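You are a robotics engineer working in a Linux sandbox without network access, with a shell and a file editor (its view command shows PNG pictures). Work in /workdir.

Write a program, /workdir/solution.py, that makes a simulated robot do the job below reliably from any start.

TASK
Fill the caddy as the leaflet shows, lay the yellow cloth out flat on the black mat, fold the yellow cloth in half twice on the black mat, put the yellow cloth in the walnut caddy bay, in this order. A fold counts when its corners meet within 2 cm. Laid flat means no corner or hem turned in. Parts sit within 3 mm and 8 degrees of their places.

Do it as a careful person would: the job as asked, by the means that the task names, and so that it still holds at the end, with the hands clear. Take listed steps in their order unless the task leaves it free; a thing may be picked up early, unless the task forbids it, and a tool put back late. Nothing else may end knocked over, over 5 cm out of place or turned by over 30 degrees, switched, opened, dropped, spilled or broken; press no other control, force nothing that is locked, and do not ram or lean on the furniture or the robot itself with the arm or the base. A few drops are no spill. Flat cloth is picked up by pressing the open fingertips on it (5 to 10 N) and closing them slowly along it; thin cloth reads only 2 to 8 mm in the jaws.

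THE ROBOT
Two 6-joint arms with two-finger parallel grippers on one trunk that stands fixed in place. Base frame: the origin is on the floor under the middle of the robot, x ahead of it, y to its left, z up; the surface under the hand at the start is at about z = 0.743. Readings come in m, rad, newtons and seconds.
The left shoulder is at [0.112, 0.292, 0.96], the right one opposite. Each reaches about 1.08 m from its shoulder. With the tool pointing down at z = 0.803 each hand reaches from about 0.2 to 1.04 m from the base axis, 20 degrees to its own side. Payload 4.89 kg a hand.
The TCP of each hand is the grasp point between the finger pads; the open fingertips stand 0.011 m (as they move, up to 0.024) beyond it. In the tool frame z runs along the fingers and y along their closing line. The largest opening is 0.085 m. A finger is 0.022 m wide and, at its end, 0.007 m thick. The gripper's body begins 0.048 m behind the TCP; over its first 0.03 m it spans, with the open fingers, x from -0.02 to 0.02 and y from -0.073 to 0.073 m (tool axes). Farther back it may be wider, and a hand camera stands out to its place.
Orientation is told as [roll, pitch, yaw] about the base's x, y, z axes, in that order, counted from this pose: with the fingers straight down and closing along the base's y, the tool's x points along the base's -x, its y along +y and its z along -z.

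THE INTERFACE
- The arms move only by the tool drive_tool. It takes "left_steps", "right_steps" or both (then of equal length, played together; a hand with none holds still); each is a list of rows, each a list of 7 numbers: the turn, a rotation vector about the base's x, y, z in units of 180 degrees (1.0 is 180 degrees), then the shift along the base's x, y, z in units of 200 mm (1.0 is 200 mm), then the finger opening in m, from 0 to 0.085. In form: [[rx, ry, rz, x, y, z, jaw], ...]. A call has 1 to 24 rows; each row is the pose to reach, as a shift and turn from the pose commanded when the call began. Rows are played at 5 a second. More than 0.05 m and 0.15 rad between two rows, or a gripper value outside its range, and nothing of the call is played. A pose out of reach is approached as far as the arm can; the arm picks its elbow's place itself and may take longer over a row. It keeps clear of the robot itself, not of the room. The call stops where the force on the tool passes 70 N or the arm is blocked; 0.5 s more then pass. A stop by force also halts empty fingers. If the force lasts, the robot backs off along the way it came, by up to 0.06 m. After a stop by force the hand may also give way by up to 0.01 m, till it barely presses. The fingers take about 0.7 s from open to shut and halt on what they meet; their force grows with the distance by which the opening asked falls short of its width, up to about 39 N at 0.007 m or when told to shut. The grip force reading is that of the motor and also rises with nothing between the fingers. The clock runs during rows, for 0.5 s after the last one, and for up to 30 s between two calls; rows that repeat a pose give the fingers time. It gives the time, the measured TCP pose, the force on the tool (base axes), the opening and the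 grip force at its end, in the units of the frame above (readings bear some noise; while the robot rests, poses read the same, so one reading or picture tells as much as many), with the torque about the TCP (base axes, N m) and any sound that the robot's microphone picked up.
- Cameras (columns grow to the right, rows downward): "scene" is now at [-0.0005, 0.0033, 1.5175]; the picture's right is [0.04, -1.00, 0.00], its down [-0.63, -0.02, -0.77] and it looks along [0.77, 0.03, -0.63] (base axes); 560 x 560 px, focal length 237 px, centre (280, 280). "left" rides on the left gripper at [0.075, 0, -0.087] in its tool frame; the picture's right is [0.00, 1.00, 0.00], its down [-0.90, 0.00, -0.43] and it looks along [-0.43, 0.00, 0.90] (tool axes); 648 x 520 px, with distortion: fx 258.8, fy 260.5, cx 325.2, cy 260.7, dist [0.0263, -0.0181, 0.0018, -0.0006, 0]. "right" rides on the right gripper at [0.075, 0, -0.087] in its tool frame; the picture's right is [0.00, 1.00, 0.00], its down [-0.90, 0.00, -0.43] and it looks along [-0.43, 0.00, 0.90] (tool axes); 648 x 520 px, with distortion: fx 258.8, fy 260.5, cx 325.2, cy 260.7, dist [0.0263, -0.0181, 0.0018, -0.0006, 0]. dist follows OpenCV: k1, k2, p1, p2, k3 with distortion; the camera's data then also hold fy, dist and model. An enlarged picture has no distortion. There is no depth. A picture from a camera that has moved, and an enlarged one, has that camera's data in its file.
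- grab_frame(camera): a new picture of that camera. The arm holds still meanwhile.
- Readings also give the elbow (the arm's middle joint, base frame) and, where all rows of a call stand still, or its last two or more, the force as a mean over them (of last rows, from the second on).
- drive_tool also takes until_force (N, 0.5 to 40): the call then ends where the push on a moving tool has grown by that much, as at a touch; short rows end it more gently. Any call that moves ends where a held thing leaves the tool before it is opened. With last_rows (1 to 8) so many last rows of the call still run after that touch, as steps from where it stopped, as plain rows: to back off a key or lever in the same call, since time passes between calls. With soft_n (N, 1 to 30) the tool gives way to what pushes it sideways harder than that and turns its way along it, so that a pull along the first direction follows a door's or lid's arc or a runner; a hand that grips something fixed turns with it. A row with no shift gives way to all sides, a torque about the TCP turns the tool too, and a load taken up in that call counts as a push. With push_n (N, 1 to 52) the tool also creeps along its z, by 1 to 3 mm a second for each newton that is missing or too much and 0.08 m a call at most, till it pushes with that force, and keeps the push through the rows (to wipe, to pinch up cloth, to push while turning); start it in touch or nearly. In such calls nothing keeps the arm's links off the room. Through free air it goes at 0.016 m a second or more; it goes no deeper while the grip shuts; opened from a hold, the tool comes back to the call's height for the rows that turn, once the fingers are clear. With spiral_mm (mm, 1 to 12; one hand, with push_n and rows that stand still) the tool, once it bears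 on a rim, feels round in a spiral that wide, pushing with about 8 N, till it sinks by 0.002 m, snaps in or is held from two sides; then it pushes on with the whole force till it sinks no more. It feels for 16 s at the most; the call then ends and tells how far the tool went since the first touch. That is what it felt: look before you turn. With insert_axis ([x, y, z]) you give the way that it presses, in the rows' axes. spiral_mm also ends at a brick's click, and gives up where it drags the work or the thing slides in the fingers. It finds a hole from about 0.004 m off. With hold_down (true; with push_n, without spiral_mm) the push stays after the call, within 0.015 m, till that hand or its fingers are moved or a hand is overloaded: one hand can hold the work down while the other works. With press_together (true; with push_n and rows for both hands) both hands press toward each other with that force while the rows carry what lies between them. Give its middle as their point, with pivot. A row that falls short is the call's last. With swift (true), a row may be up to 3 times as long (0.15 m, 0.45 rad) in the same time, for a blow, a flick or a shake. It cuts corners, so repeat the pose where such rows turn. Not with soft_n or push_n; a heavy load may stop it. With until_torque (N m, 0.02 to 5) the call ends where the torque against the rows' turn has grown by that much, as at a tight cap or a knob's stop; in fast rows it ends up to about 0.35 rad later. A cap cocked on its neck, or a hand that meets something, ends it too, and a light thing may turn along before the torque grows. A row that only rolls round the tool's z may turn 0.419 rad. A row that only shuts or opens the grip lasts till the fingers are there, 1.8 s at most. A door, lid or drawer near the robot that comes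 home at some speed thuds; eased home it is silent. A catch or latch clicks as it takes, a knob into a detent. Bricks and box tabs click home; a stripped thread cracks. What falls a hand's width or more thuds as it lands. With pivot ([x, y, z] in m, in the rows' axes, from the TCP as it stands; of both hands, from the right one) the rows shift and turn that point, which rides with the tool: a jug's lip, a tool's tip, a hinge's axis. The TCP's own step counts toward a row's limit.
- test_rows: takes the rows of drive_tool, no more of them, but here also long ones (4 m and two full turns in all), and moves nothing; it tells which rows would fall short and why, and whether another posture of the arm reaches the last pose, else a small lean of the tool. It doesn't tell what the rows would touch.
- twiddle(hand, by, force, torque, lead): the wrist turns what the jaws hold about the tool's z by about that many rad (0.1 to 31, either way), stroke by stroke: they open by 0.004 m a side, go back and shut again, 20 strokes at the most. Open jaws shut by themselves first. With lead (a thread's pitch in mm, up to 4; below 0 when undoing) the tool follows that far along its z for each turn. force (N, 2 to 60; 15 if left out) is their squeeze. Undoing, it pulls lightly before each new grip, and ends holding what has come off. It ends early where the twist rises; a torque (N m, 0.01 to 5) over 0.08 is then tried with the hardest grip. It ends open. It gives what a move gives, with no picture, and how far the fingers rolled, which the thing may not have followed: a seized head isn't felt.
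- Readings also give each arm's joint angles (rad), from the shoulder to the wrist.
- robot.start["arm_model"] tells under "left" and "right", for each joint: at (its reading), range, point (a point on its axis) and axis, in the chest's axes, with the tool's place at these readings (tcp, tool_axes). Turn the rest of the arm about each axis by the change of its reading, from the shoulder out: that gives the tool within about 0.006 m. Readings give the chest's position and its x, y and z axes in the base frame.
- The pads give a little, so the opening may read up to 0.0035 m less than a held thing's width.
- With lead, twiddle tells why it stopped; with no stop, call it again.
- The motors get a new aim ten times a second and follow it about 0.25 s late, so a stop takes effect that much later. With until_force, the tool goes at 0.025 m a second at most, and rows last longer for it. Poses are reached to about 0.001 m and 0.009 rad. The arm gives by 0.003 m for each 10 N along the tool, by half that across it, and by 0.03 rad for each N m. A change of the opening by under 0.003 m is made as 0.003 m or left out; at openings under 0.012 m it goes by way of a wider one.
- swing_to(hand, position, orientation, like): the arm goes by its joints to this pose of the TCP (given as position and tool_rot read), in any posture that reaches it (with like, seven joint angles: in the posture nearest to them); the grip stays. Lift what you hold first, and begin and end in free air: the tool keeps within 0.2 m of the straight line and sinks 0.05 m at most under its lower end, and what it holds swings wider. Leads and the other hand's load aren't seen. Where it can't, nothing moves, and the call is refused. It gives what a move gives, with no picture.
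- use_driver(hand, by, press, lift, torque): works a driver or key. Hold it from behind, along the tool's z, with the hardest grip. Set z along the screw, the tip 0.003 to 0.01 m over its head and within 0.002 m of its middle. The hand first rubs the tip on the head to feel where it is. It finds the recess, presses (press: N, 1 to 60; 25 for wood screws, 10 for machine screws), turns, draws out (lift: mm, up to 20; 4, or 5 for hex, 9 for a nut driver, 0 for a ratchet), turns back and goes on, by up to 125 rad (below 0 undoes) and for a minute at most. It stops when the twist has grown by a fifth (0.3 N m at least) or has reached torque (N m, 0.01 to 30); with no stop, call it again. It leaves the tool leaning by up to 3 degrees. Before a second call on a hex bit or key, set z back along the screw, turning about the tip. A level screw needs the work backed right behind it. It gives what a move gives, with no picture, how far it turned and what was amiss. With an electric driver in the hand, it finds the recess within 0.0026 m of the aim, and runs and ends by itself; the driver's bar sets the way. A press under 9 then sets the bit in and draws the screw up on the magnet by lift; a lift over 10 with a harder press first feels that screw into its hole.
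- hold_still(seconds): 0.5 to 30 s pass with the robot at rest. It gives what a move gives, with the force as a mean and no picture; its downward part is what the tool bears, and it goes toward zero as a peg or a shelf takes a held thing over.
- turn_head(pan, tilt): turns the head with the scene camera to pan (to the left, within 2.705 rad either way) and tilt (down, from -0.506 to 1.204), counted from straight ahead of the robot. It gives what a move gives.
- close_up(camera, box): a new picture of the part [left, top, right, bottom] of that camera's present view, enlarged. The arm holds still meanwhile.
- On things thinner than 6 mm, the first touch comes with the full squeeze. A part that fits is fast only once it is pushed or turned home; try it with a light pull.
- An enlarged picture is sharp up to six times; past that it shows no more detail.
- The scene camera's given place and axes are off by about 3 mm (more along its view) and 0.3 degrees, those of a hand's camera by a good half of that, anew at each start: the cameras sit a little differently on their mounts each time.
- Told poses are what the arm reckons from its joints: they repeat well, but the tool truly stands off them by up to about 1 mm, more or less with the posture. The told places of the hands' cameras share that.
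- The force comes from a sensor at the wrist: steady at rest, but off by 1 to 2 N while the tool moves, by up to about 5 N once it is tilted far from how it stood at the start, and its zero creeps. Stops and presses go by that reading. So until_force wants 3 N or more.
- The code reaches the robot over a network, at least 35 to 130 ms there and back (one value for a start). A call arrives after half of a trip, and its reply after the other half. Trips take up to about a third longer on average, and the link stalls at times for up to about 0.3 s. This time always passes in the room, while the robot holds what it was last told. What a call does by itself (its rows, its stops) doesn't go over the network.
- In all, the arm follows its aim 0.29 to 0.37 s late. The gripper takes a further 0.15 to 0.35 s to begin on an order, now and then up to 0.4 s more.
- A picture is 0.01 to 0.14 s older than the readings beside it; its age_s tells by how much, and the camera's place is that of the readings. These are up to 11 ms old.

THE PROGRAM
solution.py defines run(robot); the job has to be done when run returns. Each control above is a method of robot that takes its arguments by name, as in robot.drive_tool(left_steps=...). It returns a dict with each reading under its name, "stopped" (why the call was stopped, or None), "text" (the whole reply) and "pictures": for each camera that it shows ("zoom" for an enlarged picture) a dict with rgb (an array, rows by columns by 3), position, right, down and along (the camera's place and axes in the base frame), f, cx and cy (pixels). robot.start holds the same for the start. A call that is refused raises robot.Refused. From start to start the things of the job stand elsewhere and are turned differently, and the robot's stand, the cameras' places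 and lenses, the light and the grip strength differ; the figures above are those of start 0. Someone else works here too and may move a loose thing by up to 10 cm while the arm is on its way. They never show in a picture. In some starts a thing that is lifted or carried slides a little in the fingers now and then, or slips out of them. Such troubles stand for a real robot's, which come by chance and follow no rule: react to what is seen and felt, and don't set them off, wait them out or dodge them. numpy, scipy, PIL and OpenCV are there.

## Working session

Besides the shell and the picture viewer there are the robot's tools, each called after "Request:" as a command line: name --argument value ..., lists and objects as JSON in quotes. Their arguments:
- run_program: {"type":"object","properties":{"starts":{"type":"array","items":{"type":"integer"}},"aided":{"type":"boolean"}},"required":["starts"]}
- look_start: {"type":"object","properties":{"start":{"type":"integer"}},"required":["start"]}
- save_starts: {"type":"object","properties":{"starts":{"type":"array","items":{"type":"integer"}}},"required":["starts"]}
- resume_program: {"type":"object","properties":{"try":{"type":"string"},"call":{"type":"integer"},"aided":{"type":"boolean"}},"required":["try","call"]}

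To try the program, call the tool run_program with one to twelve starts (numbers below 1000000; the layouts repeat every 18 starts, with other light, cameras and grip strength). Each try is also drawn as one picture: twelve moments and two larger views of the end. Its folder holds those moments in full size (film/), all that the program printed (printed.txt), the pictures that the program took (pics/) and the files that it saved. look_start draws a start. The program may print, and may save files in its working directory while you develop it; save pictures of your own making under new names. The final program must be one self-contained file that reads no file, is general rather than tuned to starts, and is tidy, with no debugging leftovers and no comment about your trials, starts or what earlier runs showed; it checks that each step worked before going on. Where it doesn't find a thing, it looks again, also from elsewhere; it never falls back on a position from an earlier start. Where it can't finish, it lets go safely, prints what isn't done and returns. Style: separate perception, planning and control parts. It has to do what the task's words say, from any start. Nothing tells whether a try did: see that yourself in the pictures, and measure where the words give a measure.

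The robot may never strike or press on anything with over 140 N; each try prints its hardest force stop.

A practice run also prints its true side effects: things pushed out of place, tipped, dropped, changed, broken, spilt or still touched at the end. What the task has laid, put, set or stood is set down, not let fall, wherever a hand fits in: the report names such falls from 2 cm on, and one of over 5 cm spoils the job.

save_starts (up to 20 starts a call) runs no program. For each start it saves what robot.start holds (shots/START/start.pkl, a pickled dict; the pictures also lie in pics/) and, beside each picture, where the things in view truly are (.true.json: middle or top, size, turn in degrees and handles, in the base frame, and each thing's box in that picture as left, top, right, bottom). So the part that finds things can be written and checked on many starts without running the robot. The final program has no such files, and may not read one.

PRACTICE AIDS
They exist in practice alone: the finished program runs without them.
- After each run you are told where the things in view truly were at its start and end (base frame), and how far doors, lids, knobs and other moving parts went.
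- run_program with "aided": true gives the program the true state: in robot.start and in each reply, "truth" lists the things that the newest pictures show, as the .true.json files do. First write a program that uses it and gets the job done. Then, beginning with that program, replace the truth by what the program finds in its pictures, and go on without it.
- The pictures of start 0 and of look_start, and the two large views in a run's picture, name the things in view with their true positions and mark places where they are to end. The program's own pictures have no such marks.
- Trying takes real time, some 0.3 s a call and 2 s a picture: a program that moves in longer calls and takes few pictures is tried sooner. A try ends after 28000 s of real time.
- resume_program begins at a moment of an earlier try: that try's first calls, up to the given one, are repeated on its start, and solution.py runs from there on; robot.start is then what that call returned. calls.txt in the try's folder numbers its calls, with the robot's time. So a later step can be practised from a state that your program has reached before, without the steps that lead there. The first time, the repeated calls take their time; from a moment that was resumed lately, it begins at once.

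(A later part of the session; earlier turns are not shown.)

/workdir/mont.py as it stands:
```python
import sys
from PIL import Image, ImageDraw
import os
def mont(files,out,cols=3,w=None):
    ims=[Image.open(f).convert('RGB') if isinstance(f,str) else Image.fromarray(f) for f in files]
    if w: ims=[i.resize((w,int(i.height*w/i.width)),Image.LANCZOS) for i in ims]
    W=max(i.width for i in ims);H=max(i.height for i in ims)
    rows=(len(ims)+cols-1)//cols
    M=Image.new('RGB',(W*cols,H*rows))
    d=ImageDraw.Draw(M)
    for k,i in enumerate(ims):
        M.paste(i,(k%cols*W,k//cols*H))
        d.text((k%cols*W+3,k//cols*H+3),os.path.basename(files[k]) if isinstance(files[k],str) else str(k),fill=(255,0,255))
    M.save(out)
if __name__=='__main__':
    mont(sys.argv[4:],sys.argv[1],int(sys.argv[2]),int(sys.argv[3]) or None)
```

```bash
cd /workdir; cat src/b4_cloth.py; cat src/g_fold.py; cat src/b9zz_plan_fold.py
```

```text
# =============================================================================
# Perception: the cloth
# =============================================================================

def cloth_mask(view, palest=-0.42):
    """Where a picture shows the yellow cloth."""
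    red, blue, _ = colours(view)
    mask = ((blue < palest) & (red > 0.03) & (red < 0.1 - 0.28 * blue) & (red < 0.33)).astype(np.uint8)
    return cv2.morphologyEx(mask, cv2.MORPH_CLOSE, np.ones((5, 5), np.uint8))


def mottle(light, inside, finest):
    """The fine pattern of a picture at even contrast, in the part that counts."""
    def blur(image, sigma):
        return cv2.GaussianBlur(image * inside, (0, 0), sigma) / (cv2.GaussianBlur(inside, (0, 0), sigma) + 1e-4)

    detail = blur(light, finest) - blur(light, 3.5 * finest)
    return inside * detail / np.sqrt(blur(detail ** 2, 4.3 * finest) + 1e-5)


def weave(view):
    """The cloth's mottle, the part of the picture where it counts, and the cloth's mask."""
    mask = cloth_mask(view) * (1 if view.hidden is None else 1 - view.hidden)
    inside = cv2.erode(mask, np.ones((5, 5), np.uint8)).astype(np.float32)
    return np.dstack([mottle(view.shades[..., :2].mean(2), inside, 0.7), inside, mask.astype(np.float32)])


def largest_patch(mask):
    count, labels, stats, _ = cv2.connectedComponentsWithStats(mask.astype(np.uint8))
    return labels == (1 + np.argmax(stats[1:, cv2.CC_STAT_AREA]) if count > 1 else -1)


def disc(radius):
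    return cv2.getStructuringElement(cv2.MORPH_ELLIPSE, (2 * radius + 1,) * 2)


class Relief:
    """The cloth from above, matched between two pictures: where it lies, and how high above the ground."""

    def __init__(self, views, bench, centre, half):
        self.views, self.grid = views, Grid.around(centre, half, 0.0015)
        feet = self.grid.points(0.0)
        self.ground = ground_z(bench, feet[..., :2])
        levels = TABLE_Z + np.concatenate([np.arange(-0.001, 0.02, 0.001), np.arange(0.02, 0.075, 0.0018)])
        weaves = [weave(view) for view in views]
        scores = np.array([self._match(weaves, z) for z in levels])
        sure = scores.max(0) > 0.45
        self.mask = largest_patch(ndimage.binary_fill_holes(cv2.morphologyEx(
            cv2.morphologyEx(sure.astype(np.uint8), cv2.MORPH_OPEN, disc(1)), cv2.MORPH_CLOSE, disc(4))))
        nearest = ndimage.distance_transform_edt(~sure, return_distances=False, return_indices=True)
        top = ndimage.median_filter(levels[scores.argmax(0)][tuple(nearest)], 5)
        self.height = np.where(self.mask, top - self.ground, 0.0).astype(np.float32)
        self.doubtful = self.mask & ~sure
        self.seen = np.all([view.shows(view.project(self.grid.points(MAT_Z)), 3) for view in views], axis=0)
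        contours, _ = cv2.findContours(self.mask.astype(np.uint8), cv2.RETR_EXTERNAL, cv2.CHAIN_APPROX_NONE)
        self.outline = even_loop(self.grid.to_xy(contours[0][:, 0]), 0.002) if contours else np.zeros((0, 2))

    def _match(self, weaves, z):
        coarse = Grid(self.grid.low, self.grid.low + self.grid.step * (np.array(self.grid.shape) + 8), self.grid.step * 8)
        cells = np.float32(np.indices(self.grid.shape)[::-1].transpose(1, 2, 0) / 8)
        first, second = (sample(image, cv2.remap(np.float32(view.project(coarse.points(z))), cells, None, cv2.INTER_LINEAR))
                         for view, image in zip(self.views, weaves))
        both = first[..., 1] * second[..., 1]
        sums = cv2.GaussianBlur(np.dstack([first[..., 0] * second[..., 0], first[..., 0] ** 2 * both, second[..., 0] ** 2 * both]),
                                (0, 0), 3.0)
        likeness = sums[..., 0] / np.sqrt(sums[..., 1] * sums[..., 2] + 0.001)
        return np.where(np.minimum(first[..., 2], second[..., 2]) > 0.5, likeness, -1.0).astype(np.float32)

    @property
    def share(self):
        """The area covered, as a share of the whole cloth's."""
        return float(self.mask.sum()) * (self.grid.step / CLOTH_SIDE) ** 2

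    @property
    def is_cut_off(self):
        return bool(np.any(self.mask & ~ndimage.binary_erosion(self.seen, iterations=3)))

    @property
    def middle(self):
        return self.grid.to_xy(ndimage.center_of_mass(self.mask)[::-1])

    def at(self, image, xy):
        return sample(image.astype(np.float32), self.grid.to_pixels(xy))

    def heights(self, xy):
        """The cloth's heights at those of these places that it covers."""
        inside = self.at(self.mask, xy) > 0.99
        return self.at(self.height, xy)[inside] if inside.any() else np.zeros(1)


def even_loop(points, step):
    """A closed line, smoothed and marked at even steps, running counterclockwise."""
    points = ndimage.gaussian_filter1d(points, 1.2, axis=0, mode="wrap")
    points = points if cv2.contourArea(np.float32(points), oriented=True) > 0 else points[::-1]
    loop = np.vstack([points, points[:1]])
    marks = np.concatenate([[0.0], np.cumsum(np.linalg.norm(np.diff(loop, axis=0), axis=1))])
    return np.column_stack([np.interp(np.arange(0, marks[-1], step), marks, column) for column in loop.T])


@dataclass
class Corner:
    """A point that sticks out of the cloth's outline, its two edges, and how unlike a free flat corner it is."""
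    tip: np.ndarray
    edges: np.ndarray
    angle: float
    height: float
    flaw: float

    @property
    def inward(self):
        return unit(self.edges.sum(0))


def find_corners(relief):
    """The corners of the cloth's outline, the cleanest first."""
    outline, reach = relief.outline, 22
    if len(outline) < 4 * reach:
        return []
    sharpness = sum(np.sum((np.roll(outline, k, 0) + np.roll(outline, -k, 0) - 2 * outline) * inward_normals(outline), 1) / k
                    for k in (5, 10, 18))
    corners = []
    for index in np.flatnonzero((sharpness == ndimage.maximum_filter1d(sharpness, 21, mode="wrap")) & (sharpness > 0.003)):
        tip = outline[index]
        sides = [outline[(index + way * np.arange(3, reach)) % len(outline)] for way in (1, -1)]
        edges = np.array([unit(side[-6:].mean(0) - side[:3].mean(0)) for side in sides])
        crooked = max(np.abs((side - side.mean(0)) @ across(edge)).max() for side, edge in zip(sides, edges))
        angle = (bearing(edges[1]) - bearing(edges[0])) % (2 * np.pi)
        steps = np.arange(0.003, 0.045, 0.003)
        wedge = tip + np.array([a * edges[0] + b * edges[1] for a in steps for b in steps if a + b < 0.055])
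        if angle > 2.6 or relief.at(relief.seen, tip + np.array([heading(a) * 0.012 for a in range(6)])).min() < 0.5:
            continue
        heights = relief.heights(wedge)
        height = float(np.percentile(heights, 80))
        blunt = max(np.abs((tip - side.mean(0)) @ across(edge)) for side, edge in zip(sides, edges))
        flaw = abs(angle - np.pi / 2) / 0.4 + crooked / 0.004 + blunt / 0.006 + max(0.0, height - 0.003) / 0.006
        corners.append(Corner(tip, edges, float(angle), height, float(flaw)))
    return sorted(corners, key=lambda corner: corner.flaw)


def inward_normals(outline):
    tangents = np.roll(outline, -4, 0) - np.roll(outline, 4, 0)
    return tangents[:, ::-1] * (-1, 1) / np.maximum(np.linalg.norm(tangents, axis=1, keepdims=True), 1e-9)


@dataclass
class Hem:
    """A straight stretch of the cloth's outline, with the cloth on its left."""
    ends: np.ndarray
    share: float

    @property
    def length(self):
        return dist(*self.ends)

    @property
    def along(self):
        return unit(self.ends[1] - self.ends[0])

    @property
    def inward(self):
        return across(self.along)


def find_hems(relief, shortest=0.19):
    """The long straight stretches that bound the cloth."""
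    outline = relief.outline
    depths = outline @ heading(np.radians(np.arange(360)))
    weights = np.exp(-((depths.max(0) - depths) / 0.005) ** 2)
    support = weights.sum(0)
    hems = []
    for index in np.flatnonzero((support == ndimage.maximum_filter1d(support, 51, mode="wrap")) & (support > 25)):
        along = heading(np.radians(index + 90))
        near = outline[depths[:, index] > depths[:, index].max() - 0.009]
        line = np.average(outline, axis=0, weights=weights[:, index])
        stations = (near - line) @ along
        if np.ptp(stations) > shortest:
            hems.append(Hem(line + np.outer([stations.min(), stations.max()], along), len(near) * 0.002 / np.ptp(stations)))
    return hems


@dataclass
class Square:
    """Where the cloth would lie if it were flat, the points of it nearest the four corners, and its gaps by side."""
    pose: Pose
    tips: np.ndarray
    gaps: np.ndarray

    @property
    def corners(self):
        return self.pose.to_base(corners_of((0, 0), (CLOTH_SIDE, CLOTH_SIDE), 0.0))[:, :2]

    def outward(self, side):
        return heading(bearing(self.pose.axes[:, 0]) + (side - 1) * np.pi / 2)


def fit_square(relief, doubt):
    """The square of the cloth's size that holds its outline and touches it along the greatest length.

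    The edge that faces along the plane vector doubt counts for less.
    """
    outline = relief.outline
    weights = 1 - 0.6 * np.maximum(-inward_normals(outline) @ doubt, 0)
    rough = np.radians(cv2.minAreaRect(np.float32(outline))[2])
    fits = []
    for angle in rough + np.radians(np.arange(-12, 12.1, 0.5)):
        score, centre = 0.0, np.zeros(2)
        for axis in (heading(angle), heading(angle + np.pi / 2)):
            places = outline @ axis
            middles = (places.min() + places.max()) / 2 + np.arange(-0.07, 0.07, 0.0005)
            beyond = np.abs(places - middles[:, None]) - CLOTH_SIDE / 2
            scores = np.sum(weights * np.exp(-(beyond / 0.003) ** 2) - 3 * (beyond > 0.005), axis=1)
            score, centre = score + scores.max(), centre + axis * middles[scores.argmax()]
        fits.append((score, level_pose(*centre, wrap(angle, np.pi / 2))))
    pose = max(fits, key=lambda fit: fit[0])[1]
    corners = pose.to_base(corners_of((0, 0), (CLOTH_SIDE, CLOTH_SIDE), 0.0))[:, :2]
    sides = np.linspace(corners, np.roll(corners, -1, 0), 41, axis=1)
    tips = outline[np.argmax(outline @ (corners - pose.p[:2]).T, axis=0)]
    return Square(pose, tips, spatial.cKDTree(outline).query(sides)[0])


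def is_flat(square, relief):
    return relief.share > 0.99 and square.gaps[:, 0].max() < 0.008 and square.gaps.max() < 0.013


def is_on_mat(points, mat, overhang=0.002):
    return bool(np.all(np.abs(mat.to_local(np.insert(points, 2, 0.0, axis=1))[:, :2]) < MAT_SIDE / 2 + overhang))


def is_in_bay(points, caddy):
    return bool(np.all(np.abs(caddy.to_local(np.insert(points, 2, 0.0, axis=1))[:, :2] - BAY_CENTRE) < np.array(BAY_SIZE) / 2 + 0.002))


def corner_near(view, frame, expected, height=0.001):
    """The outline's corner near a point of a frame, from its two edges, which run along the axes this high over the mat."""
    mask, signs, corner = cloth_mask(view, palest=-0.25).astype(np.float32), np.sign(expected), []
    for axis in range(2):
        depths, insets = np.meshgrid(np.arange(-0.04, 0.04, 0.00025), np.linspace(0.01, 0.04, 9))
        points = expected + signs * np.dstack([depths, -insets])[..., ::1 - 2 * axis]
        covered = sample(mask, view.project(frame.to_base(np.insert(points, 2, MAT_Z + height, axis=2))))
        corner.append(expected[axis] + signs[axis] * (np.median(covered.sum(1)) * 0.00025 - 0.04))
    return np.array(corner)


def flat_corners(relief, square):
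    """The exact corners of the flat cloth, counterclockwise."""
    local = [np.mean([corner_near(view, square.pose, expected) for view in relief.views], axis=0)
             for expected in corners_of((0, 0), (CLOTH_SIDE, CLOTH_SIDE), 0.0)[:, :2]]
    return square.pose.to_base(np.insert(local, 2, 0.0, axis=1))[:, :2]


def weave_map(view, frame, centre, half, height):
    """The cloth's mottle round a point of a frame, this high over the mat, at a millimetre a pixel."""
    pixels = view.project(frame.to_base(Grid.around(centre, half, 0.001).points(MAT_Z + height)))
    inside = cv2.erode(np.float32(sample(np.float32(cloth_mask(view, palest=-0.25)), pixels) > 0.9), np.ones((3, 3)))
    return mottle(sample(view.shades[..., :2].mean(2), pixels), inside, 1.0)


@dataclass
class Pattern:
    """A picture of the flat cloth and the cloth's frame in it: by their mottle its corners are known again."""
    view: View
    frame: Pose

    def turned(self):
        return Pattern(self.view, self.frame @ level_pose(0.0, 0.0, np.pi))

    def corner_near(self, view, frame, expected, height):
        """The corner of the topmost layer near a point of a frame, with whose axes it runs; or None."""
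        signs = np.sign(expected)
        field_seen = weave_map(view, frame, expected - 0.03 * signs, 0.065, height)
        patches = [weave_map(self.view, self.frame @ level_pose(*signs * CLOTH_SIDE / 2, skew), -0.03 * signs, 0.025, 0.001)
                   for skew in np.linspace(-0.14, 0.14, 7)]
        scores = np.max([cv2.matchTemplate(field_seen, patch, cv2.TM_CCORR) / patch.size for patch in patches], axis=0)
        note('match', score=round(float(scores.max()), 2))
        return expected + np.argwhere(scores == scores.max())[0] * 0.001 - 0.04 if scores.max() > 0.3 else None


@dataclass
class Stack:
    """The box round the folded cloth, the share of it that is covered, and how far apart the corners that show are."""
    pose: Pose
    size: np.ndarray
    fill: float
    spread: float

    @property
    def corners(self):
        return self.pose.to_base(corners_of((0, 0), self.size, 0.0))[:, :2]


def measure_stack(relief, pattern):
    """The stack whose open corners lie ahead on the left; pattern is that of its topmost layer."""
    yaw = wrap(np.radians(cv2.minAreaRect(np.float32(relief.outline))[2]), np.pi / 2)
    local = relief.outline @ turn_z(yaw)[:2, :2]
    low, high = np.percentile(local, (3, 97), axis=0)
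    pose, size = level_pose(*turn_z(yaw)[:2, :2] @ (low + high) / 2, yaw), high - low
    near_corner = pose.to_base(Grid.around(size / 2 - 0.035, 0.02, 0.004).points(0.0))[..., :2]
    height = np.median(relief.at(relief.height + relief.ground, near_corner)) - MAT_Z
    tops = [corner for view in relief.views if (corner := pattern.corner_near(view, pose, size / 2, height)) is not None]
    outer = np.mean([corner_near(view, pose, size / 2, height - 0.003) for view in relief.views], axis=0)
    note('stack', tops=(np.array(tops) * 1000).round().tolist(), outer=(outer * 1000).round(), h=round(float(height), 4),
         true=[(pose.to_local(c)[:2] * 1000).round().tolist() for c in SPY[0].things.get('yellow cloth', {}).get('own_corners', [])])
    return Stack(pose, size, relief.share * CLOTH_SIDE ** 2 / np.prod(size), dist(np.mean(tops, axis=0), outer) if tops else np.inf)


def is_folded(stack):
    """Whether the cloth covers no more than a quarter of itself would, and its corners are together."""
    return bool(np.all(np.abs(stack.size - CLOTH_SIDE / 2) < 0.016)) and stack.fill > 0.9 and stack.spread < 0.019
< truncated lines 311-332 >
...tolist(), tops=[t is not None and (t * 1000).round().tolist() for t in tops],
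         true=[(frame.to_local(c)[:2] * 1000).round().tolist() for c in SPY[0].things.get('yellow cloth', {}).get('own_corners', [])])
    together = all(top is not None and dist(top, corner) < 0.012 for top, corner in zip(tops, outer))
    return outer if together and np.all(np.abs(outer - HALVED) < (0.008, 0.012)) else None


def fold_once(rig, holds, pattern, frame):
    """Folds the flat cloth in half and keeps hold of the crease. Returns its two open corners; None where it failed."""
    if not pinch_up(rig, holds):
        return None
    hang, lay_down, lift_again = placed(halving(), frame, rig.arm)
    lift = Step({hold.hand: [over_fingertips(rig.arm[hold.hand], at_height(hold.pinch.spot, MAT_Z + z), bearing(hold.pinch.inward))
                             for z in (0.06, 0.17)] for hold in holds}, settle=2, holding=HANDS)
    for first in (lift, lift_again, lift_again):
        if not run_script(rig, [first, hang, lay_down]):
            return None
        corners = open_corners(rig, pattern, frame)
        if corners is not None:
            return corners
    return None


def fold_again(rig, frame, corners):
    """Folds the halved cloth in half again and lets it go. Returns whether the hands kept their holds."""
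    if not run_script(rig, placed(taking_hem(corners[1]) + turning_over(corners)[:1], frame, rig.arm)):
        return False
    view = rig.zoom(RIGHT, frame.to_base(corners_of(corners[0], (0.1, 0.1), MAT_Z)))
    fixed = corner_near(view, frame, corners[0], 0.002)
    note('corner', view=view, at=(fixed * 1000).round(), true=[(frame.to_local(c)[:2] * 1000).round().tolist() for c in SPY[0].things.get('yellow cloth', {}).get('own_corners', [])])
    return dist(fixed, corners[0]) < 0.035 and run_script(rig, placed(turning_over(np.array([fixed, corners[1]]))[1:], frame, rig.arm))


def look_at_stack(rig, world, spot, pattern):
    step_aside(rig, LEFT)
    relief = scan(rig, world, RIGHT, spot, half=0.15, distance=0.36)
    stack = measure_stack(relief, pattern) if relief.share > 0.1 else None
    note('folded', relief=relief, stack=stack and ((stack.size * 1000).round(), round(stack.fill, 2), round(float(stack.spread), 3)))
    return stack


def fold_twice(rig, world, flat):
    """Folds the cloth with these flat corners in half twice on the mat.

    Returns the stack and the pattern of its topmost layer; None where it isn't folded well.
    """
    mat, obstacles = world.bench.mat, world.obstacles()
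    step_aside(rig, *HANDS)
    frame = next((frame for frame, stages in fold_frames(rig.arm, mat, obstacles) if rig.can_follow(stages)), None)
    if frame is None:
        raise Unfinished("there is no room to fold the cloth")
    holds = plan_halving_holds(rig.arm, flat, obstacles)
    if holds is None:
        return None
    yaw = bearing(holds[0].pinch.spot - holds[1].pinch.spot) - np.pi / 2
    pattern = Pattern(rig.zoom("scene", np.insert(flat, 2, MAT_Z, axis=1), margin=3), level_pose(*flat.mean(0), yaw))
    note('frame', at=(frame.p - mat.p)[:2], dump=pattern)
    corners = fold_once(rig, holds, pattern, frame)
    if corners is None or not fold_again(rig, frame, corners):
        release(rig, *HANDS)
        return None
    rig.move({hand: risen(rig, hand, TRAVEL_Z - 0.04) for hand in HANDS})
    stack = look_at_stack(rig, world, frame.to_base([0.06, CLOTH_SIDE / 4, 0.0])[:2], pattern.turned())
    return (stack, pattern.turned()) if stack and is_folded(stack) and is_on_mat(stack.corners, mat, 0.012) else None


def grip_crease(rig, stack):
    """Pins the stack with one finger and ploughs the other under the crease on its right. Returns the grip's place."""
    inward, yaw = stack.pose.axes[:2, 1], bearing(stack.pose.axes[:, 0])
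    spot = stack.pose.p[:2] + inward * (PINCH_JAW / 2 - 0.008 - stack.size[1] / 2)
    pose = tips_at(spot, 0.002, tool_axes(yaw, inward * 0.04), PINCH_JAW)
    if rig.move({RIGHT: [risen(rig, RIGHT, TRAVEL_Z - 0.04), pose.raised(0.1), pose.raised(0.02), pose.raised(0.005)]}, jaw=PINCH_JAW):
        return None
    shares = (0, 0, 0, 0, *np.linspace(0, 1, 13), 1, 1)
    rig.play({RIGHT: [(rig.aim[RIGHT].shifted(at_height(inward, 0) * share * PINCH_JAW / 2), PINCH_JAW * (1 - share))
                      for share in shares]}, push_n=8)
    note('plough', w=rig.width(RIGHT))
    return fingertips(rig.aim[RIGHT])[:2] if has_cloth(rig, RIGHT) else None


def stow(rig, world, stack, pattern):
    """Draws the folded cloth into the caddy's bay. Returns whether it lies there, still folded."""
    caddy = world.bench.caddy
    grip = grip_crease(rig, stack)
    if grip is None or not run_script(rig, drawing_in(grip, bearing(stack.pose.axes[:, 0]), caddy)):
        release(rig, RIGHT)
        return False
    stack = look_at_stack(rig, world, caddy.to_base([*BAY_CENTRE, 0.0])[:2], pattern)
    return stack is not None and is_folded(stack) and is_in_bay(stack.corners, caddy)


def put_cloth_away(rig, world):
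    """Lays the cloth flat, folds it and stows it; where a step fails it begins again with laying it flat."""
    for _ in range(4):
        folded = fold_twice(rig, world, spread_out(rig, world))
        if folded and stow(rig, world, *folded):
            return
    raise Unfinished("the cloth could not be folded and put in the bay")


# =============================================================================
# Planning: folding the cloth and drawing it into the bay
# =============================================================================
# The folds are planned in a level frame whose origin lies between the fingertips as the first fold ends. Its x runs
# from the crease to the open edge and its y to the left.

HEM_INSET = 0.014
HALF_SPAN = CLOTH_SIDE / 2 - HEM_INSET
HALVED = np.array([[0.133, CLOTH_SIDE / 2 + 0.002], [0.133, -CLOTH_SIDE / 2 - 0.002]])
CREASE_GRIP, CORNER_GRIP = np.array([0.004, 0.02 - HALF_SPAN]), np.array([-0.013, 0.02])
FOLD_SITES = ((-0.12, 0.025), (-0.14, 0.022), (-0.158, 0.015), (-0.095, 0.025), (-0.07, 0.028), (-0.04, 0.028), (-0.025, 0.028))
CREASE_JAW = 0.039  # leaves the cloth room for one buckle only, midway between the fingers
SCOOP_GAP = 0.003


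@dataclass
class Step:
    """Hands that pass through their poses together. Jaws open at once and shut on the way; holding hands must end with cloth."""
    ways: dict
    jaws: dict = field(default_factory=dict)
    speed: float = 0.1
    settle: int = 0
    holding: tuple = ()


def tips_at(xy, z, axes, jaw=0.0):
    """The pose with the fingertips so high over a point of the mat."""
    return Pose(at_height(xy, MAT_Z + z) - axes[:, 2] * fingertip_reach(jaw), axes)


def scoop_at(xy, z, axes, jaw):
    """The pose of a leaning hand with the edge of its lower pad over a point, and that finger so high over the mat."""
    side, reach = -np.sign(axes[2, 1]), fingertip_reach(jaw)
    drop = min((axes @ [x * FINGER_WIDTH / 2, side * (jaw / 2 + FINGER_THICKNESS), reach])[2] for x in (-1, 1))
    return Pose(at_height(xy - (axes @ [0.0, side * jaw / 2, reach])[:2], MAT_Z + z - drop), axes)


def within_reach(arm, pose):
    """The pose leaned about its fingertips, away from the shoulder, as far as the reach asks."""
    return pose if arm.spare(pose) > 0.006 else over_fingertips(arm, fingertips(pose), *yaw_and_lean(pose.axes))


def placed(steps, frame, arms):
    """Steps given in a frame, in the base frame."""
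    return [replace(step, ways={hand: [within_reach(arms[hand], frame @ pose) for pose in way] for hand, way in step.ways.items()})
            for step in steps]


def halving():
    """Lets the cloth hang doubled from the middles of its side hems, lays it down toward the robot, and lifts it again."""
    def ways(*stages):
        return {hand: [tips_at((x, OUTWARD[hand] * HALF_SPAN), z, tool_axes(-OUTWARD[hand] * np.pi / 2, (lean, 0.0)))
                       for x, z, lean in stages] for hand in HANDS}

    return [Step(ways((0.225, 0.17, 0.0)), settle=2, holding=HANDS),
            Step(ways((0.21, 0.14, 0.1), (0.13, 0.105, 0.3), (0.06, 0.06, 0.55), (0.0, 0.016, 0.8)), settle=1, holding=HANDS),
            Step(ways((0.08, 0.1, 0.4)), holding=HANDS)]


def taking_hem(corner):
    """Takes both layers of the halved cloth's right-hand hem, at the crease and near the open corner at this place.

    The right hand lifts the crease for the left one to take it over. The left one then lifts the hem, so that the right
    hand can get a finger under both layers and follow them to their corner.
    """
    straight, mirrored, sideways = tool_axes(-np.pi / 2, (0.8, 0.0)), tool_axes(np.pi / 2, (0.8, 0.0)), tool_axes(0.0, (0.0, 0.7))
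    fanned = turn(-0.8 * straight[:, 1] * np.sign(straight[2, 1])) @ straight
    lifted = tips_at((0.002, -HALF_SPAN), 0.028, mirrored)
    backed = lifted.shifted(-0.045 * mirrored[:, 2])
    raised = tips_at(CREASE_GRIP + (0.011, 0.0), 0.05, straight)
    entry, grip = np.array([0.054, corner[1]]), corner + CORNER_GRIP
    return [
        Step({}, {LEFT: 0.02}, settle=3),
        Step({LEFT: [tips_at((-0.04, HALF_SPAN), 0.024, straight)], RIGHT: [lifted]}, holding=(RIGHT,)),
        Step({LEFT: [scoop_at(CREASE_GRIP + (-0.049, 0.036), 0.004, fanned, 0.03)]}, {LEFT: 0.03}, 0.15, 1),
        Step({LEFT: [scoop_at(CREASE_GRIP + (0.0, 0.016), SCOOP_GAP, fanned, 0.03)]}, speed=0.06, settle=1),
        Step({}, {RIGHT: 0.02}, settle=3),
        Step({RIGHT: [backed]}),
        Step({RIGHT: [backed.shifted(np.array([0.0, -0.06, 0.05])), scoop_at(entry - (0.0, 0.07), 0.06, sideways, 0.04)]},
             {RIGHT: 0.04}, 0.22),
        Step({LEFT: [scoop_at(CREASE_GRIP, SCOOP_GAP, straight, 0.03)]}, speed=0.06, settle=1),
        Step({LEFT: [tips_at(CREASE_GRIP, 0.012, straight)]}, {LEFT: 0.0}, settle=2, holding=(LEFT,)),
        Step({LEFT: [raised], RIGHT: [scoop_at(entry - (0.0, 0.025), 0.03, sideways, 0.04)]}, speed=0.08, settle=1, holding=(LEFT,)),
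        Step({RIGHT: [scoop_at(entry - (0.0, 0.008), SCOOP_GAP + 0.001, sideways, 0.04),
                      scoop_at(entry + (0.0, 0.022), SCOOP_GAP, sideways, 0.04)]}, speed=0.05, settle=1),
        Step({LEFT: [raised, tips_at(CREASE_GRIP, 0.02, straight)],
              RIGHT: [scoop_at(grip - (back, 0.0), SCOOP_GAP, sideways, 0.04) for back in (0.03, 0.0)]}, speed=0.05, settle=1),
        Step({RIGHT: [tips_at(grip, 0.012, sideways)]}, {RIGHT: 0.0}, settle=2, holding=HANDS),
    ]


def turning_over(corners):
    """Turns the hem held over like a page, till the right of these two open corners lies on the left one.

    The first step ends with the hem in the air and the left corner in the right hand's view.
    """
    def arc(start, end, height, angle):
        return start + (end - start) * (1 - np.cos(angle)) / 2, 0.018 + height * dist(start, end) / 2 * np.sin(angle)

    crease_end = CREASE_GRIP * (1, 0) + corners[0] - (HALVED[0, 0], 0.042)
    corner_end = corners[0] + (CORNER_GRIP[0], -0.038)
    angles = np.linspace(0, np.pi, 13)[1:]
    left = [tips_at(*arc(CREASE_GRIP, crease_end, 0.85, angle), tool_axes(angle - np.pi / 2, (0.8 + 0.45 * np.sin(angle), 0.0)))
            for angle in angles]
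    right = [tips_at(*arc(corners[1] + CORNER_GRIP, corner_end, 0.9, angle), tool_axes(0.0, (0.0, max(0.0, 0.7 * (1 - angle / 1.9)))))
             for angle in angles]
    return [
        Step({LEFT: left[:8], RIGHT: right[:8]}, speed=0.08, settle=1, holding=HANDS),
        Step({LEFT: left[8:], RIGHT: right[8:]}, speed=0.08, settle=1, holding=HANDS),
        Step({RIGHT: [right[-1].shifted(np.array([0.0, 0.02, 0.0]))]}, {LEFT: 0.02, RIGHT: 0.04}, 0.035, 1),
        Step({LEFT: [left[-1].shifted(np.array([-0.04, 0.0, 0.008]))], RIGHT: [right[-1].shifted(np.array([0.0, 0.02, 0.03]))]}, speed=0.06),
    ]


def stages_of(steps):
    """The {hand: (pose, jaw)} that steps pass through."""
    poses, jaws, stages = {}, dict.fromkeys(HANDS, 0.0), []
    for step in steps:
        jaws |= step.jaws
        for stage in zip(*step.ways.values()):
            poses |= zip(step.ways, stage)
            stages.append({hand: (poses[hand], jaws[hand]) for hand in HANDS})
    return stages


def fold_frames(arms, mat, obstacles):
    """The frames in which both folds can be made clear of the things, each with its stages, the handiest first."""
    found, script = [], halving()[:2] + taking_hem(HALVED[1]) + turning_over(HALVED)
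    for site in FOLD_SITES:
        frame = mat @ level_pose(*site, 0.0)
        stages = stages_of(placed(script, frame, arms))
        if all(room(arms[hand], hand_body(jaw), pose, obstacles, girth=0.055) > 0.002
               for stage in stages for hand, (pose, jaw) in stage.items()) and all(
                capsule_gap(*(arms[hand].capsules(*stage[hand]) for hand in HANDS)) > 0.004 for stage in stages):
            leaning = max(dist(stage[hand][0].axes[:, 2], frame.axes @ wanted[hand][0].axes[:, 2])
                          for stage, wanted in zip(stages, stages_of(script)) for hand in HANDS)
            found.append((round(leaning, 2), frame, stages))
    return [option[1:] for option in sorted(found, key=lambda option: option[0])]


def plan_halving_holds(arms, corners, obstacles):
    """Holds on the middles of the two hems of the flat cloth that face the most to the left and the right; or None."""
    middles = (corners + np.roll(corners, -1, 0)) / 2
    for side in np.argsort(-middles[:, 1])[:2]:
        holds = []
        for hand, hem in zip(HANDS, (side, (side + 2) % 4)):
            inward = unit(corners.mean(0) - middles[hem])
            pinch = Pinch(middles[hem] + HEM_INSET * inward, across(inward), inward, MAT_Z, 0.004, 0.0, CREASE_JAW)
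            pose = fingertip_pose(arms[hand], pinch.spot, MAT_Z, bearing(inward), pinch.jaw)
            if pose is not None and room(arms[hand], hand_body(pinch.jaw), pose, obstacles) > 0.004:
                holds.append(Hold(hand, pinch, pose, 0.0, 0.0))
        if len(holds) == 2:
            return holds
    return None


def drawing_in(grip, yaw, caddy):
    """Draws the folded cloth by its crease, gripped at a point with this yaw, low over the rim and down into the bay."""
    bay, final = caddy.to_base([*BAY_CENTRE, 0.0])[:2], bearing(caddy.axes[:, 0])
    away, side = heading(yaw - np.pi / 2), heading(final + np.pi / 2)

    def over_bay(*stages):
        return {RIGHT: [tips_at(bay + y * side, z, tool_axes(final)) for y, z in stages]}

    start = [tips_at(grip + shift * away, z, tool_axes(yaw)) for shift, z in ((0.002, 0.012), (0.03, 0.02))]
    return [Step({RIGHT: start + over_bay((0.21, 0.02), (0.15, 0.062))[RIGHT]}, speed=0.07, settle=1, holding=(RIGHT,)),
            Step(over_bay((0.08, 0.062), (0.04, 0.04), (0.0, 0.025), (-0.052, 0.018)), speed=0.07, settle=1, holding=(RIGHT,)),
            Step(over_bay((-0.068, 0.018)), {RIGHT: 0.032}, 0.03, 1),
            Step(over_bay((-0.068, 0.12)))]
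```

```bash
cd /workdir; cat dev.py; cat ls.sh lg.sh vn.sh; ls runs | tail -30
```

```text
"""dev harness: loads src/*.py into one namespace and wraps the robot with logging"""
import glob, time, pickle, os, sys, json
import numpy as np
from PIL import Image
for _f in sorted(glob.glob('/workdir/src/*.py')):
    exec(compile(open(_f).read(), _f, 'exec'), globals())
np.set_printoptions(precision=4, suppress=True, linewidth=200)
_LOG=None
def log(*a):
    global _LOG
    if _LOG is None: _LOG=open('log.txt','a')
    print(*a,file=_LOG,flush=True)
class Spy:
    def __init__(s,robot,start=None):
        s.r=robot; s.Refused=robot.Refused; s.start=robot.start; s.truth=robot.start.get('truth'); s.n=0; s.things={}
        s.note(robot.start)
        if 'arm_model' not in s.start or len(s.start['pictures'])<3:
            st=dict(robot.hold_still(seconds=0.5)); st['arm_model']=pickle.load(open('/workdir/shots/0/start.pkl','rb'))['arm_model']
            st['pictures']={}
            for c in ('scene','left','right'):
                r=robot.grab_frame(camera=c); st['pictures'][c]=r['pictures'][c]; s.note(r)
            s.start=st
    def note(s,r):
        if r.get('truth'):
            s.truth=r['truth']
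            for t in s.truth: s.things[t['name']]=t
    def __getattr__(s,name):
        def f(**kw):
            t=time.time(); r=getattr(s.r,name)(**kw); s.n+=1; s.note(r)
            m=f"#{s.n} {name} real {time.time()-t:.1f} t={r.get('time')}"
            m+=' '+str({k:v for k,v in kw.items() if 'steps' not in k})
            for h in ('left','right'):
                if (h+'_steps' in kw or name=='hold_still') and name!='test_rows':
                    m+=f" | {h} n={len(kw.get(h+'_steps',[]))} {r[h+'_position']} {r[h+'_tool_rot']} w={r[h+'_width']} g={r[h+'_grasp_force']} F={r[h+'_wrist_force']}"
            if r.get('stopped'): m+=' STOP '+r['stopped'][:90]
            extra=[k for k in r if k not in KNOWN and not k.startswith(('left','right','chest')) and 'times;' not in k]
            if extra and name!='test_rows': m+=' EXTRA '+str({k:r[k] for k in extra})
            if name=='test_rows': m+=' '+r['text'][:300]
            log(m); return r
        return f
KNOWN={'stopped','text','time','head pan, tilt','truth','pictures','taken'}
_N=[0]
def save(img,tag=''):
    img=np.ascontiguousarray(img).copy()
    if tag: cv2.putText(img,tag,(5,img.shape[0]-8),0,0.6,(0,255,255),1)
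    Image.fromarray(img).save(f'v{_N[0]:03d}.png'); _N[0]+=1
def load_view(png):
    d=json.load(open(png[:-4]+'.json')); d['rgb']=np.array(Image.open(png).convert('RGB')); return View(d,os.path.basename(png)[4:-4])
def log_sightings(s,b): pickle.dump((s,b),open('sight.pkl','wb'))
def draw_pieces(v,pose,pieces,img=None,col=(255,0,0)):
    img=v.rgb.copy() if img is None else img
    for p in pieces:
        h=cv2.convexHull(np.clip(v.project(pose.to_base(p)),-4000,4000).astype(np.float32)); cv2.polylines(img,[np.round(h*8).astype(np.int32)],True,col,1,cv2.LINE_AA,3)
    return img
NAMES={'table oil bottle':OIL,'wood soap bottle':SOAP,'touch up pen':PEN,'cork block':CORK,'wax tin':TIN,'wax applicator':APPLICATOR,'filler stick':STICK,'pen holder':HOLDER}
BENCH=[None]; LOOK=[True]; SPY=[None]; _K=[0]
def nearest_true(kind,p):
    c=[t for t in (SPY[0].truth or []) if NAMES.get(t['name']) is kind]
    return min(c,key=lambda t:dist(t['centre'],p)) if c else None
def vs_truth(th):
    t=nearest_true(th.kind,th.middle)
    if t is None: return 'no truth'
    return f"true-est {((t['centre']-th.middle)*1000).round(1)} tilt {t.get('tilt')} yaw {t.get('yaw')} (est {np.degrees(bearing(th.pose.axes[:,0])):.0f})"
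def note(tag,**k):
    aided=SPY[0] is not None and SPY[0].truth is not None
    cl=SPY[0].things.get('yellow cloth') if aided else None
    if 'dump' in k: pickle.dump(k.pop('dump'),open(f'd{_K[0]:03d}_{tag}.pkl','wb'))
    if 'picture' in k: save(cv2.resize(k.pop('picture').rgb,(420,420),interpolation=cv2.INTER_AREA),tag); k['@']=SPY[0].n
    if tag=='look':
        if k['on']: save(cv2.resize(k['rig_'].zoom('scene',k['box']).rgb,(420,420),interpolation=cv2.INTER_AREA),k['what'])
    elif tag=='keep':
        v=k['rig_'].zoom('scene',k['box']); cl=SPY[0].things.get('yellow cloth')
        pickle.dump((v,k['frame'],cl),open(f"k{_N[0]:03d}_{k['what']}.pkl",'wb'))
        if k['what']!='flat': save(cv2.resize(v.rgb,(420,420),interpolation=cv2.INTER_AREA),k['what'])
        else: _N[0]+=1
    elif 'relief' in k:
        r=k.pop('relief'); C=k.pop('corners',()); P=k.pop('pinches',()); PR=k.pop('presses',None) or {}
        pickle.dump((r.views,r.grid.low+r.grid.step*r.grid.shape[0]/2,r.grid.step*r.grid.shape[0]/2,BENCH[0],cl),open(f'n{_K[0]:03d}_{tag}.pkl','wb'))
        a,b=relief_image(r,C,cl,P,f"{_K[0]} {tag} {r.share:.2f}",presses=PR.values())
        Image.fromarray(a).save(f'v{_N[0]:03d}.png'); Image.fromarray(b).save(f'h{_N[0]:03d}.png'); _N[0]+=1
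        log('>>',_K[0],tag,round(r.share,2),[round(c.flaw,1) for c in C[:4]],k,brief() if tag in ('folded','stowed','smoothed') else '','@',SPY[0].n); _K[0]+=1
    elif 'look' in k:
        rig=k.pop('look'); c=(rig.pose(LEFT).p+rig.pose(RIGHT).p)/2-0.15*UP
        if LOOK[0]: save(cv2.resize(rig.zoom('scene',c+0.22*np.array([[0,1,1],[0,-1,-1]])).rgb,(420,420),interpolation=cv2.INTER_AREA),f"{tag} {k.get('span',0):.3f}")
        log('>>',tag,k)
    elif 'views' in k:
        pickle.dump((k,SPY[0].truth),open(f'n{_K[0]:03d}_{tag}.pkl','wb'))
        v=k['views'][min(3,len(k['views'])-1)]; o=v.rgb.copy()
        for f in k.get('found',[]):
            draw_pieces(v,f.pose,pieces_of(f.kind),o); log('>>',_K[0],tag,f.kind.name,'up' if f.upright else 'LYING',f.middle,round(f.gain),round(f.quality,2),round(f.share,2),vs_truth(f) if aided else '')
        for q in v.project(k['leftover']) if 'leftover' in k else []: cv2.circle(o,tuple(int(x) for x in np.clip(q,-9,999)),0,(255,0,255),-1)
        Image.fromarray(o).save(f'n{_K[0]:03d}_{tag}.jpg'); _K[0]+=1
    elif 'rig' in k:
        rig=k.pop('rig'); part=k.pop('part'); h=k['hand']
        th=Thing(part.kind,rig.pose(h)@k.pop('held')) if 'held' in k else part
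        if aided and tag!='picked':
            v=rig.zoom(h,th.points(),30); pickle.dump((v,th,rig.pose(h),rig.width(h),SPY[0].truth),open(f'n{_K[0]:03d}_{tag}.pkl','wb'))
            Image.fromarray(draw_pieces(v,th.pose,pieces_of(th.kind))).save(f'n{_K[0]:03d}_{tag}.jpg'); _K[0]+=1
        g=k.pop('goal',None)
        log('>>',_K[0]-1,tag,part.kind.name,k,'w',rig.width(h),vs_truth(th) if aided and tag!='picked' else '', ('goal '+vs_truth(Thing(part.kind,g))) if g and aided else '')
    elif 'view' in k:
        Image.fromarray(cv2.resize(k.pop('view').rgb,(420,340),interpolation=cv2.INTER_AREA)).save(f'c{_N[0]:03d}_{SPY[0].n}.png'); log('>>',tag,k,'@',SPY[0].n)
    else: log('>>',tag,k)
def begin(robot):
    SPY[0]=Spy(robot); return Rig(SPY[0])
def relief_image(r,corners=(),truth=None,pinches=(),tag='',px=420,presses=()):
    g=r.grid; P=g.points(0.0); P[...,2]=r.ground+r.height
    o=sample(r.views[0].rgb,r.views[0].project(P)).copy()
    hc=cv2.applyColorMap(np.clip(r.height/0.03*255,0,255).astype(np.uint8),cv2.COLORMAP_TURBO)[...,::-1]*r.mask[...,None]
    hc[r.doubtful]//=2; hc[~r.seen]=(60,60,60)
    out=[]
    for im in (o,hc):
        k=px/im.shape[0]; im=cv2.resize(np.ascontiguousarray(im[::-1,::-1]),(px,px),interpolation=cv2.INTER_LINEAR)
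        q=lambda xy:tuple(int(round(v)) for v in (np.array(g.shape[::-1])-0.5-g.to_pixels(xy))*k)
        if im is not None and len(out)==0:
            for c in corners:
                for e in c.edges: cv2.line(im,q(c.tip),q(c.tip+e*0.025),(0,255,0),1)
                cv2.putText(im,f'{c.flaw:.1f}',q(c.tip-c.inward*0.022+(-0.005,0.014)),0,0.42,(255,255,255),1)
            for p in pinches: cv2.line(im,q(p.spot-p.closing*p.jaw/2),q(p.spot+p.closing*p.jaw/2),(0,0,255),2)
            for p in presses: t=fingertips(p.pose); cv2.circle(im,q(t),7,(255,0,255),2); cv2.line(im,q(t),q(t+p.shift),(255,0,255),2)
            cv2.putText(im,tag,(4,px-6),0,0.9,(0,255,255),2)
        if truth is not None:
            for n,c in enumerate(truth['own_corners']): cv2.circle(im,q(c[:2]),4,(255,0,0),-1)
        out.append(im)
    return out

def cloth_world(rig):
    """quick start for cloth trials: calibrate, no parts; keeps the calibration for resumes"""
    key='/workdir/pics/cal_%s.pkl'%os.path.basename(os.getcwd()).split('start')[1]
    if rig.reading['time']>5 and os.path.exists(key): b,rig.errors,rig.gains=pickle.load(open(key,'rb'))
    else:
        b=set_up(rig); pickle.dump((b,rig.errors,rig.gains),open(key,'wb'))
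    for h in HANDS:
        if rig.reading[h+'_grasp_force']>10: rig.jaw[h]=0
    BENCH[0]=b; w=World(b)
    for hole in HOLES: w.seat(Thing(hole.kind,seats(hole,b.caddy)[0]),hole)
    return w
def brief():
    cl=SPY[0].things.get('yellow cloth')
    if not cl: return ''
    C=np.array(cl['own_corners']); m=at_height(BENCH[0].mat.p,MAT_Z)
    return 'spread %d: '%round(max(dist(a[:2],b[:2]) for a in C for b in C)*1000)+' '.join('%d,%d,%d'%tuple(np.round((c-m)*1000)) for c in C)
#!/bin/bash
# ls.sh runprefix : one line of spreading per start, then the fold events
for r in $(ls -v runs | grep "^$1_"); do echo "== $r: $(./lg.sh $r 100 | grep -E '^[0-9]+ (kite|pair|hem|stroke|flat)' | awk '{printf "%s%s ", substr($2,1,1), substr($3,2)}')"; ./lg.sh $r 260 | grep -E '^(halved|corner|stack|script|plough|match|[0-9]+ folded|[0-9]+ flat)' | sed 's/\.0\b//g; s/array//g' | grep -v '^match'; done
#!/bin/bash
# lg.sh rundir : compact event log
grep -E '>>|STOP' runs/$1/log.txt | grep -v "until_force" | sed -E 's,drive_tool t.*STOP,STOP,; s,; the commanded.*,,' | sed -E "s/np.float64\(([-0-9.e]{1,6})[-0-9e]*\)/\1/g; s/'//g; s/true-est/d/g; s/hand: //; s/name: //; s/^>> //; s/ real [0-9.]+//; s/ +/ /g" | cut -c1-${2:-170}
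#!/bin/bash
# vn.sh cols width [runprefix] : v*.png of all starts of the newest (or given) run
p=${3:-$(ls -d /workdir/runs/*/ | tail -1 | sed 's/.*runs\/\([0-9]*\)_.*/\1/')}
python3 /workdir/mont.py /workdir/pics/m.png $1 $2 $(for d in $(ls -dv /workdir/runs/${p}_*/); do ls $d/${4:-v*}.png; done)
051_start2
051_start4
051_start8
051_start9
052_start0
052_start8
052_start9
053_start0
054_start0
055_start0
056_start0
057_start0
058_start0
059_start0
060_start0
061_start0
062_start0
063_start10
063_start13
063_start17
063_start2
063_start8
063_start9
064_start0
065_start1
065_start11
065_start17
065_start5
065_start7
065_start9
```

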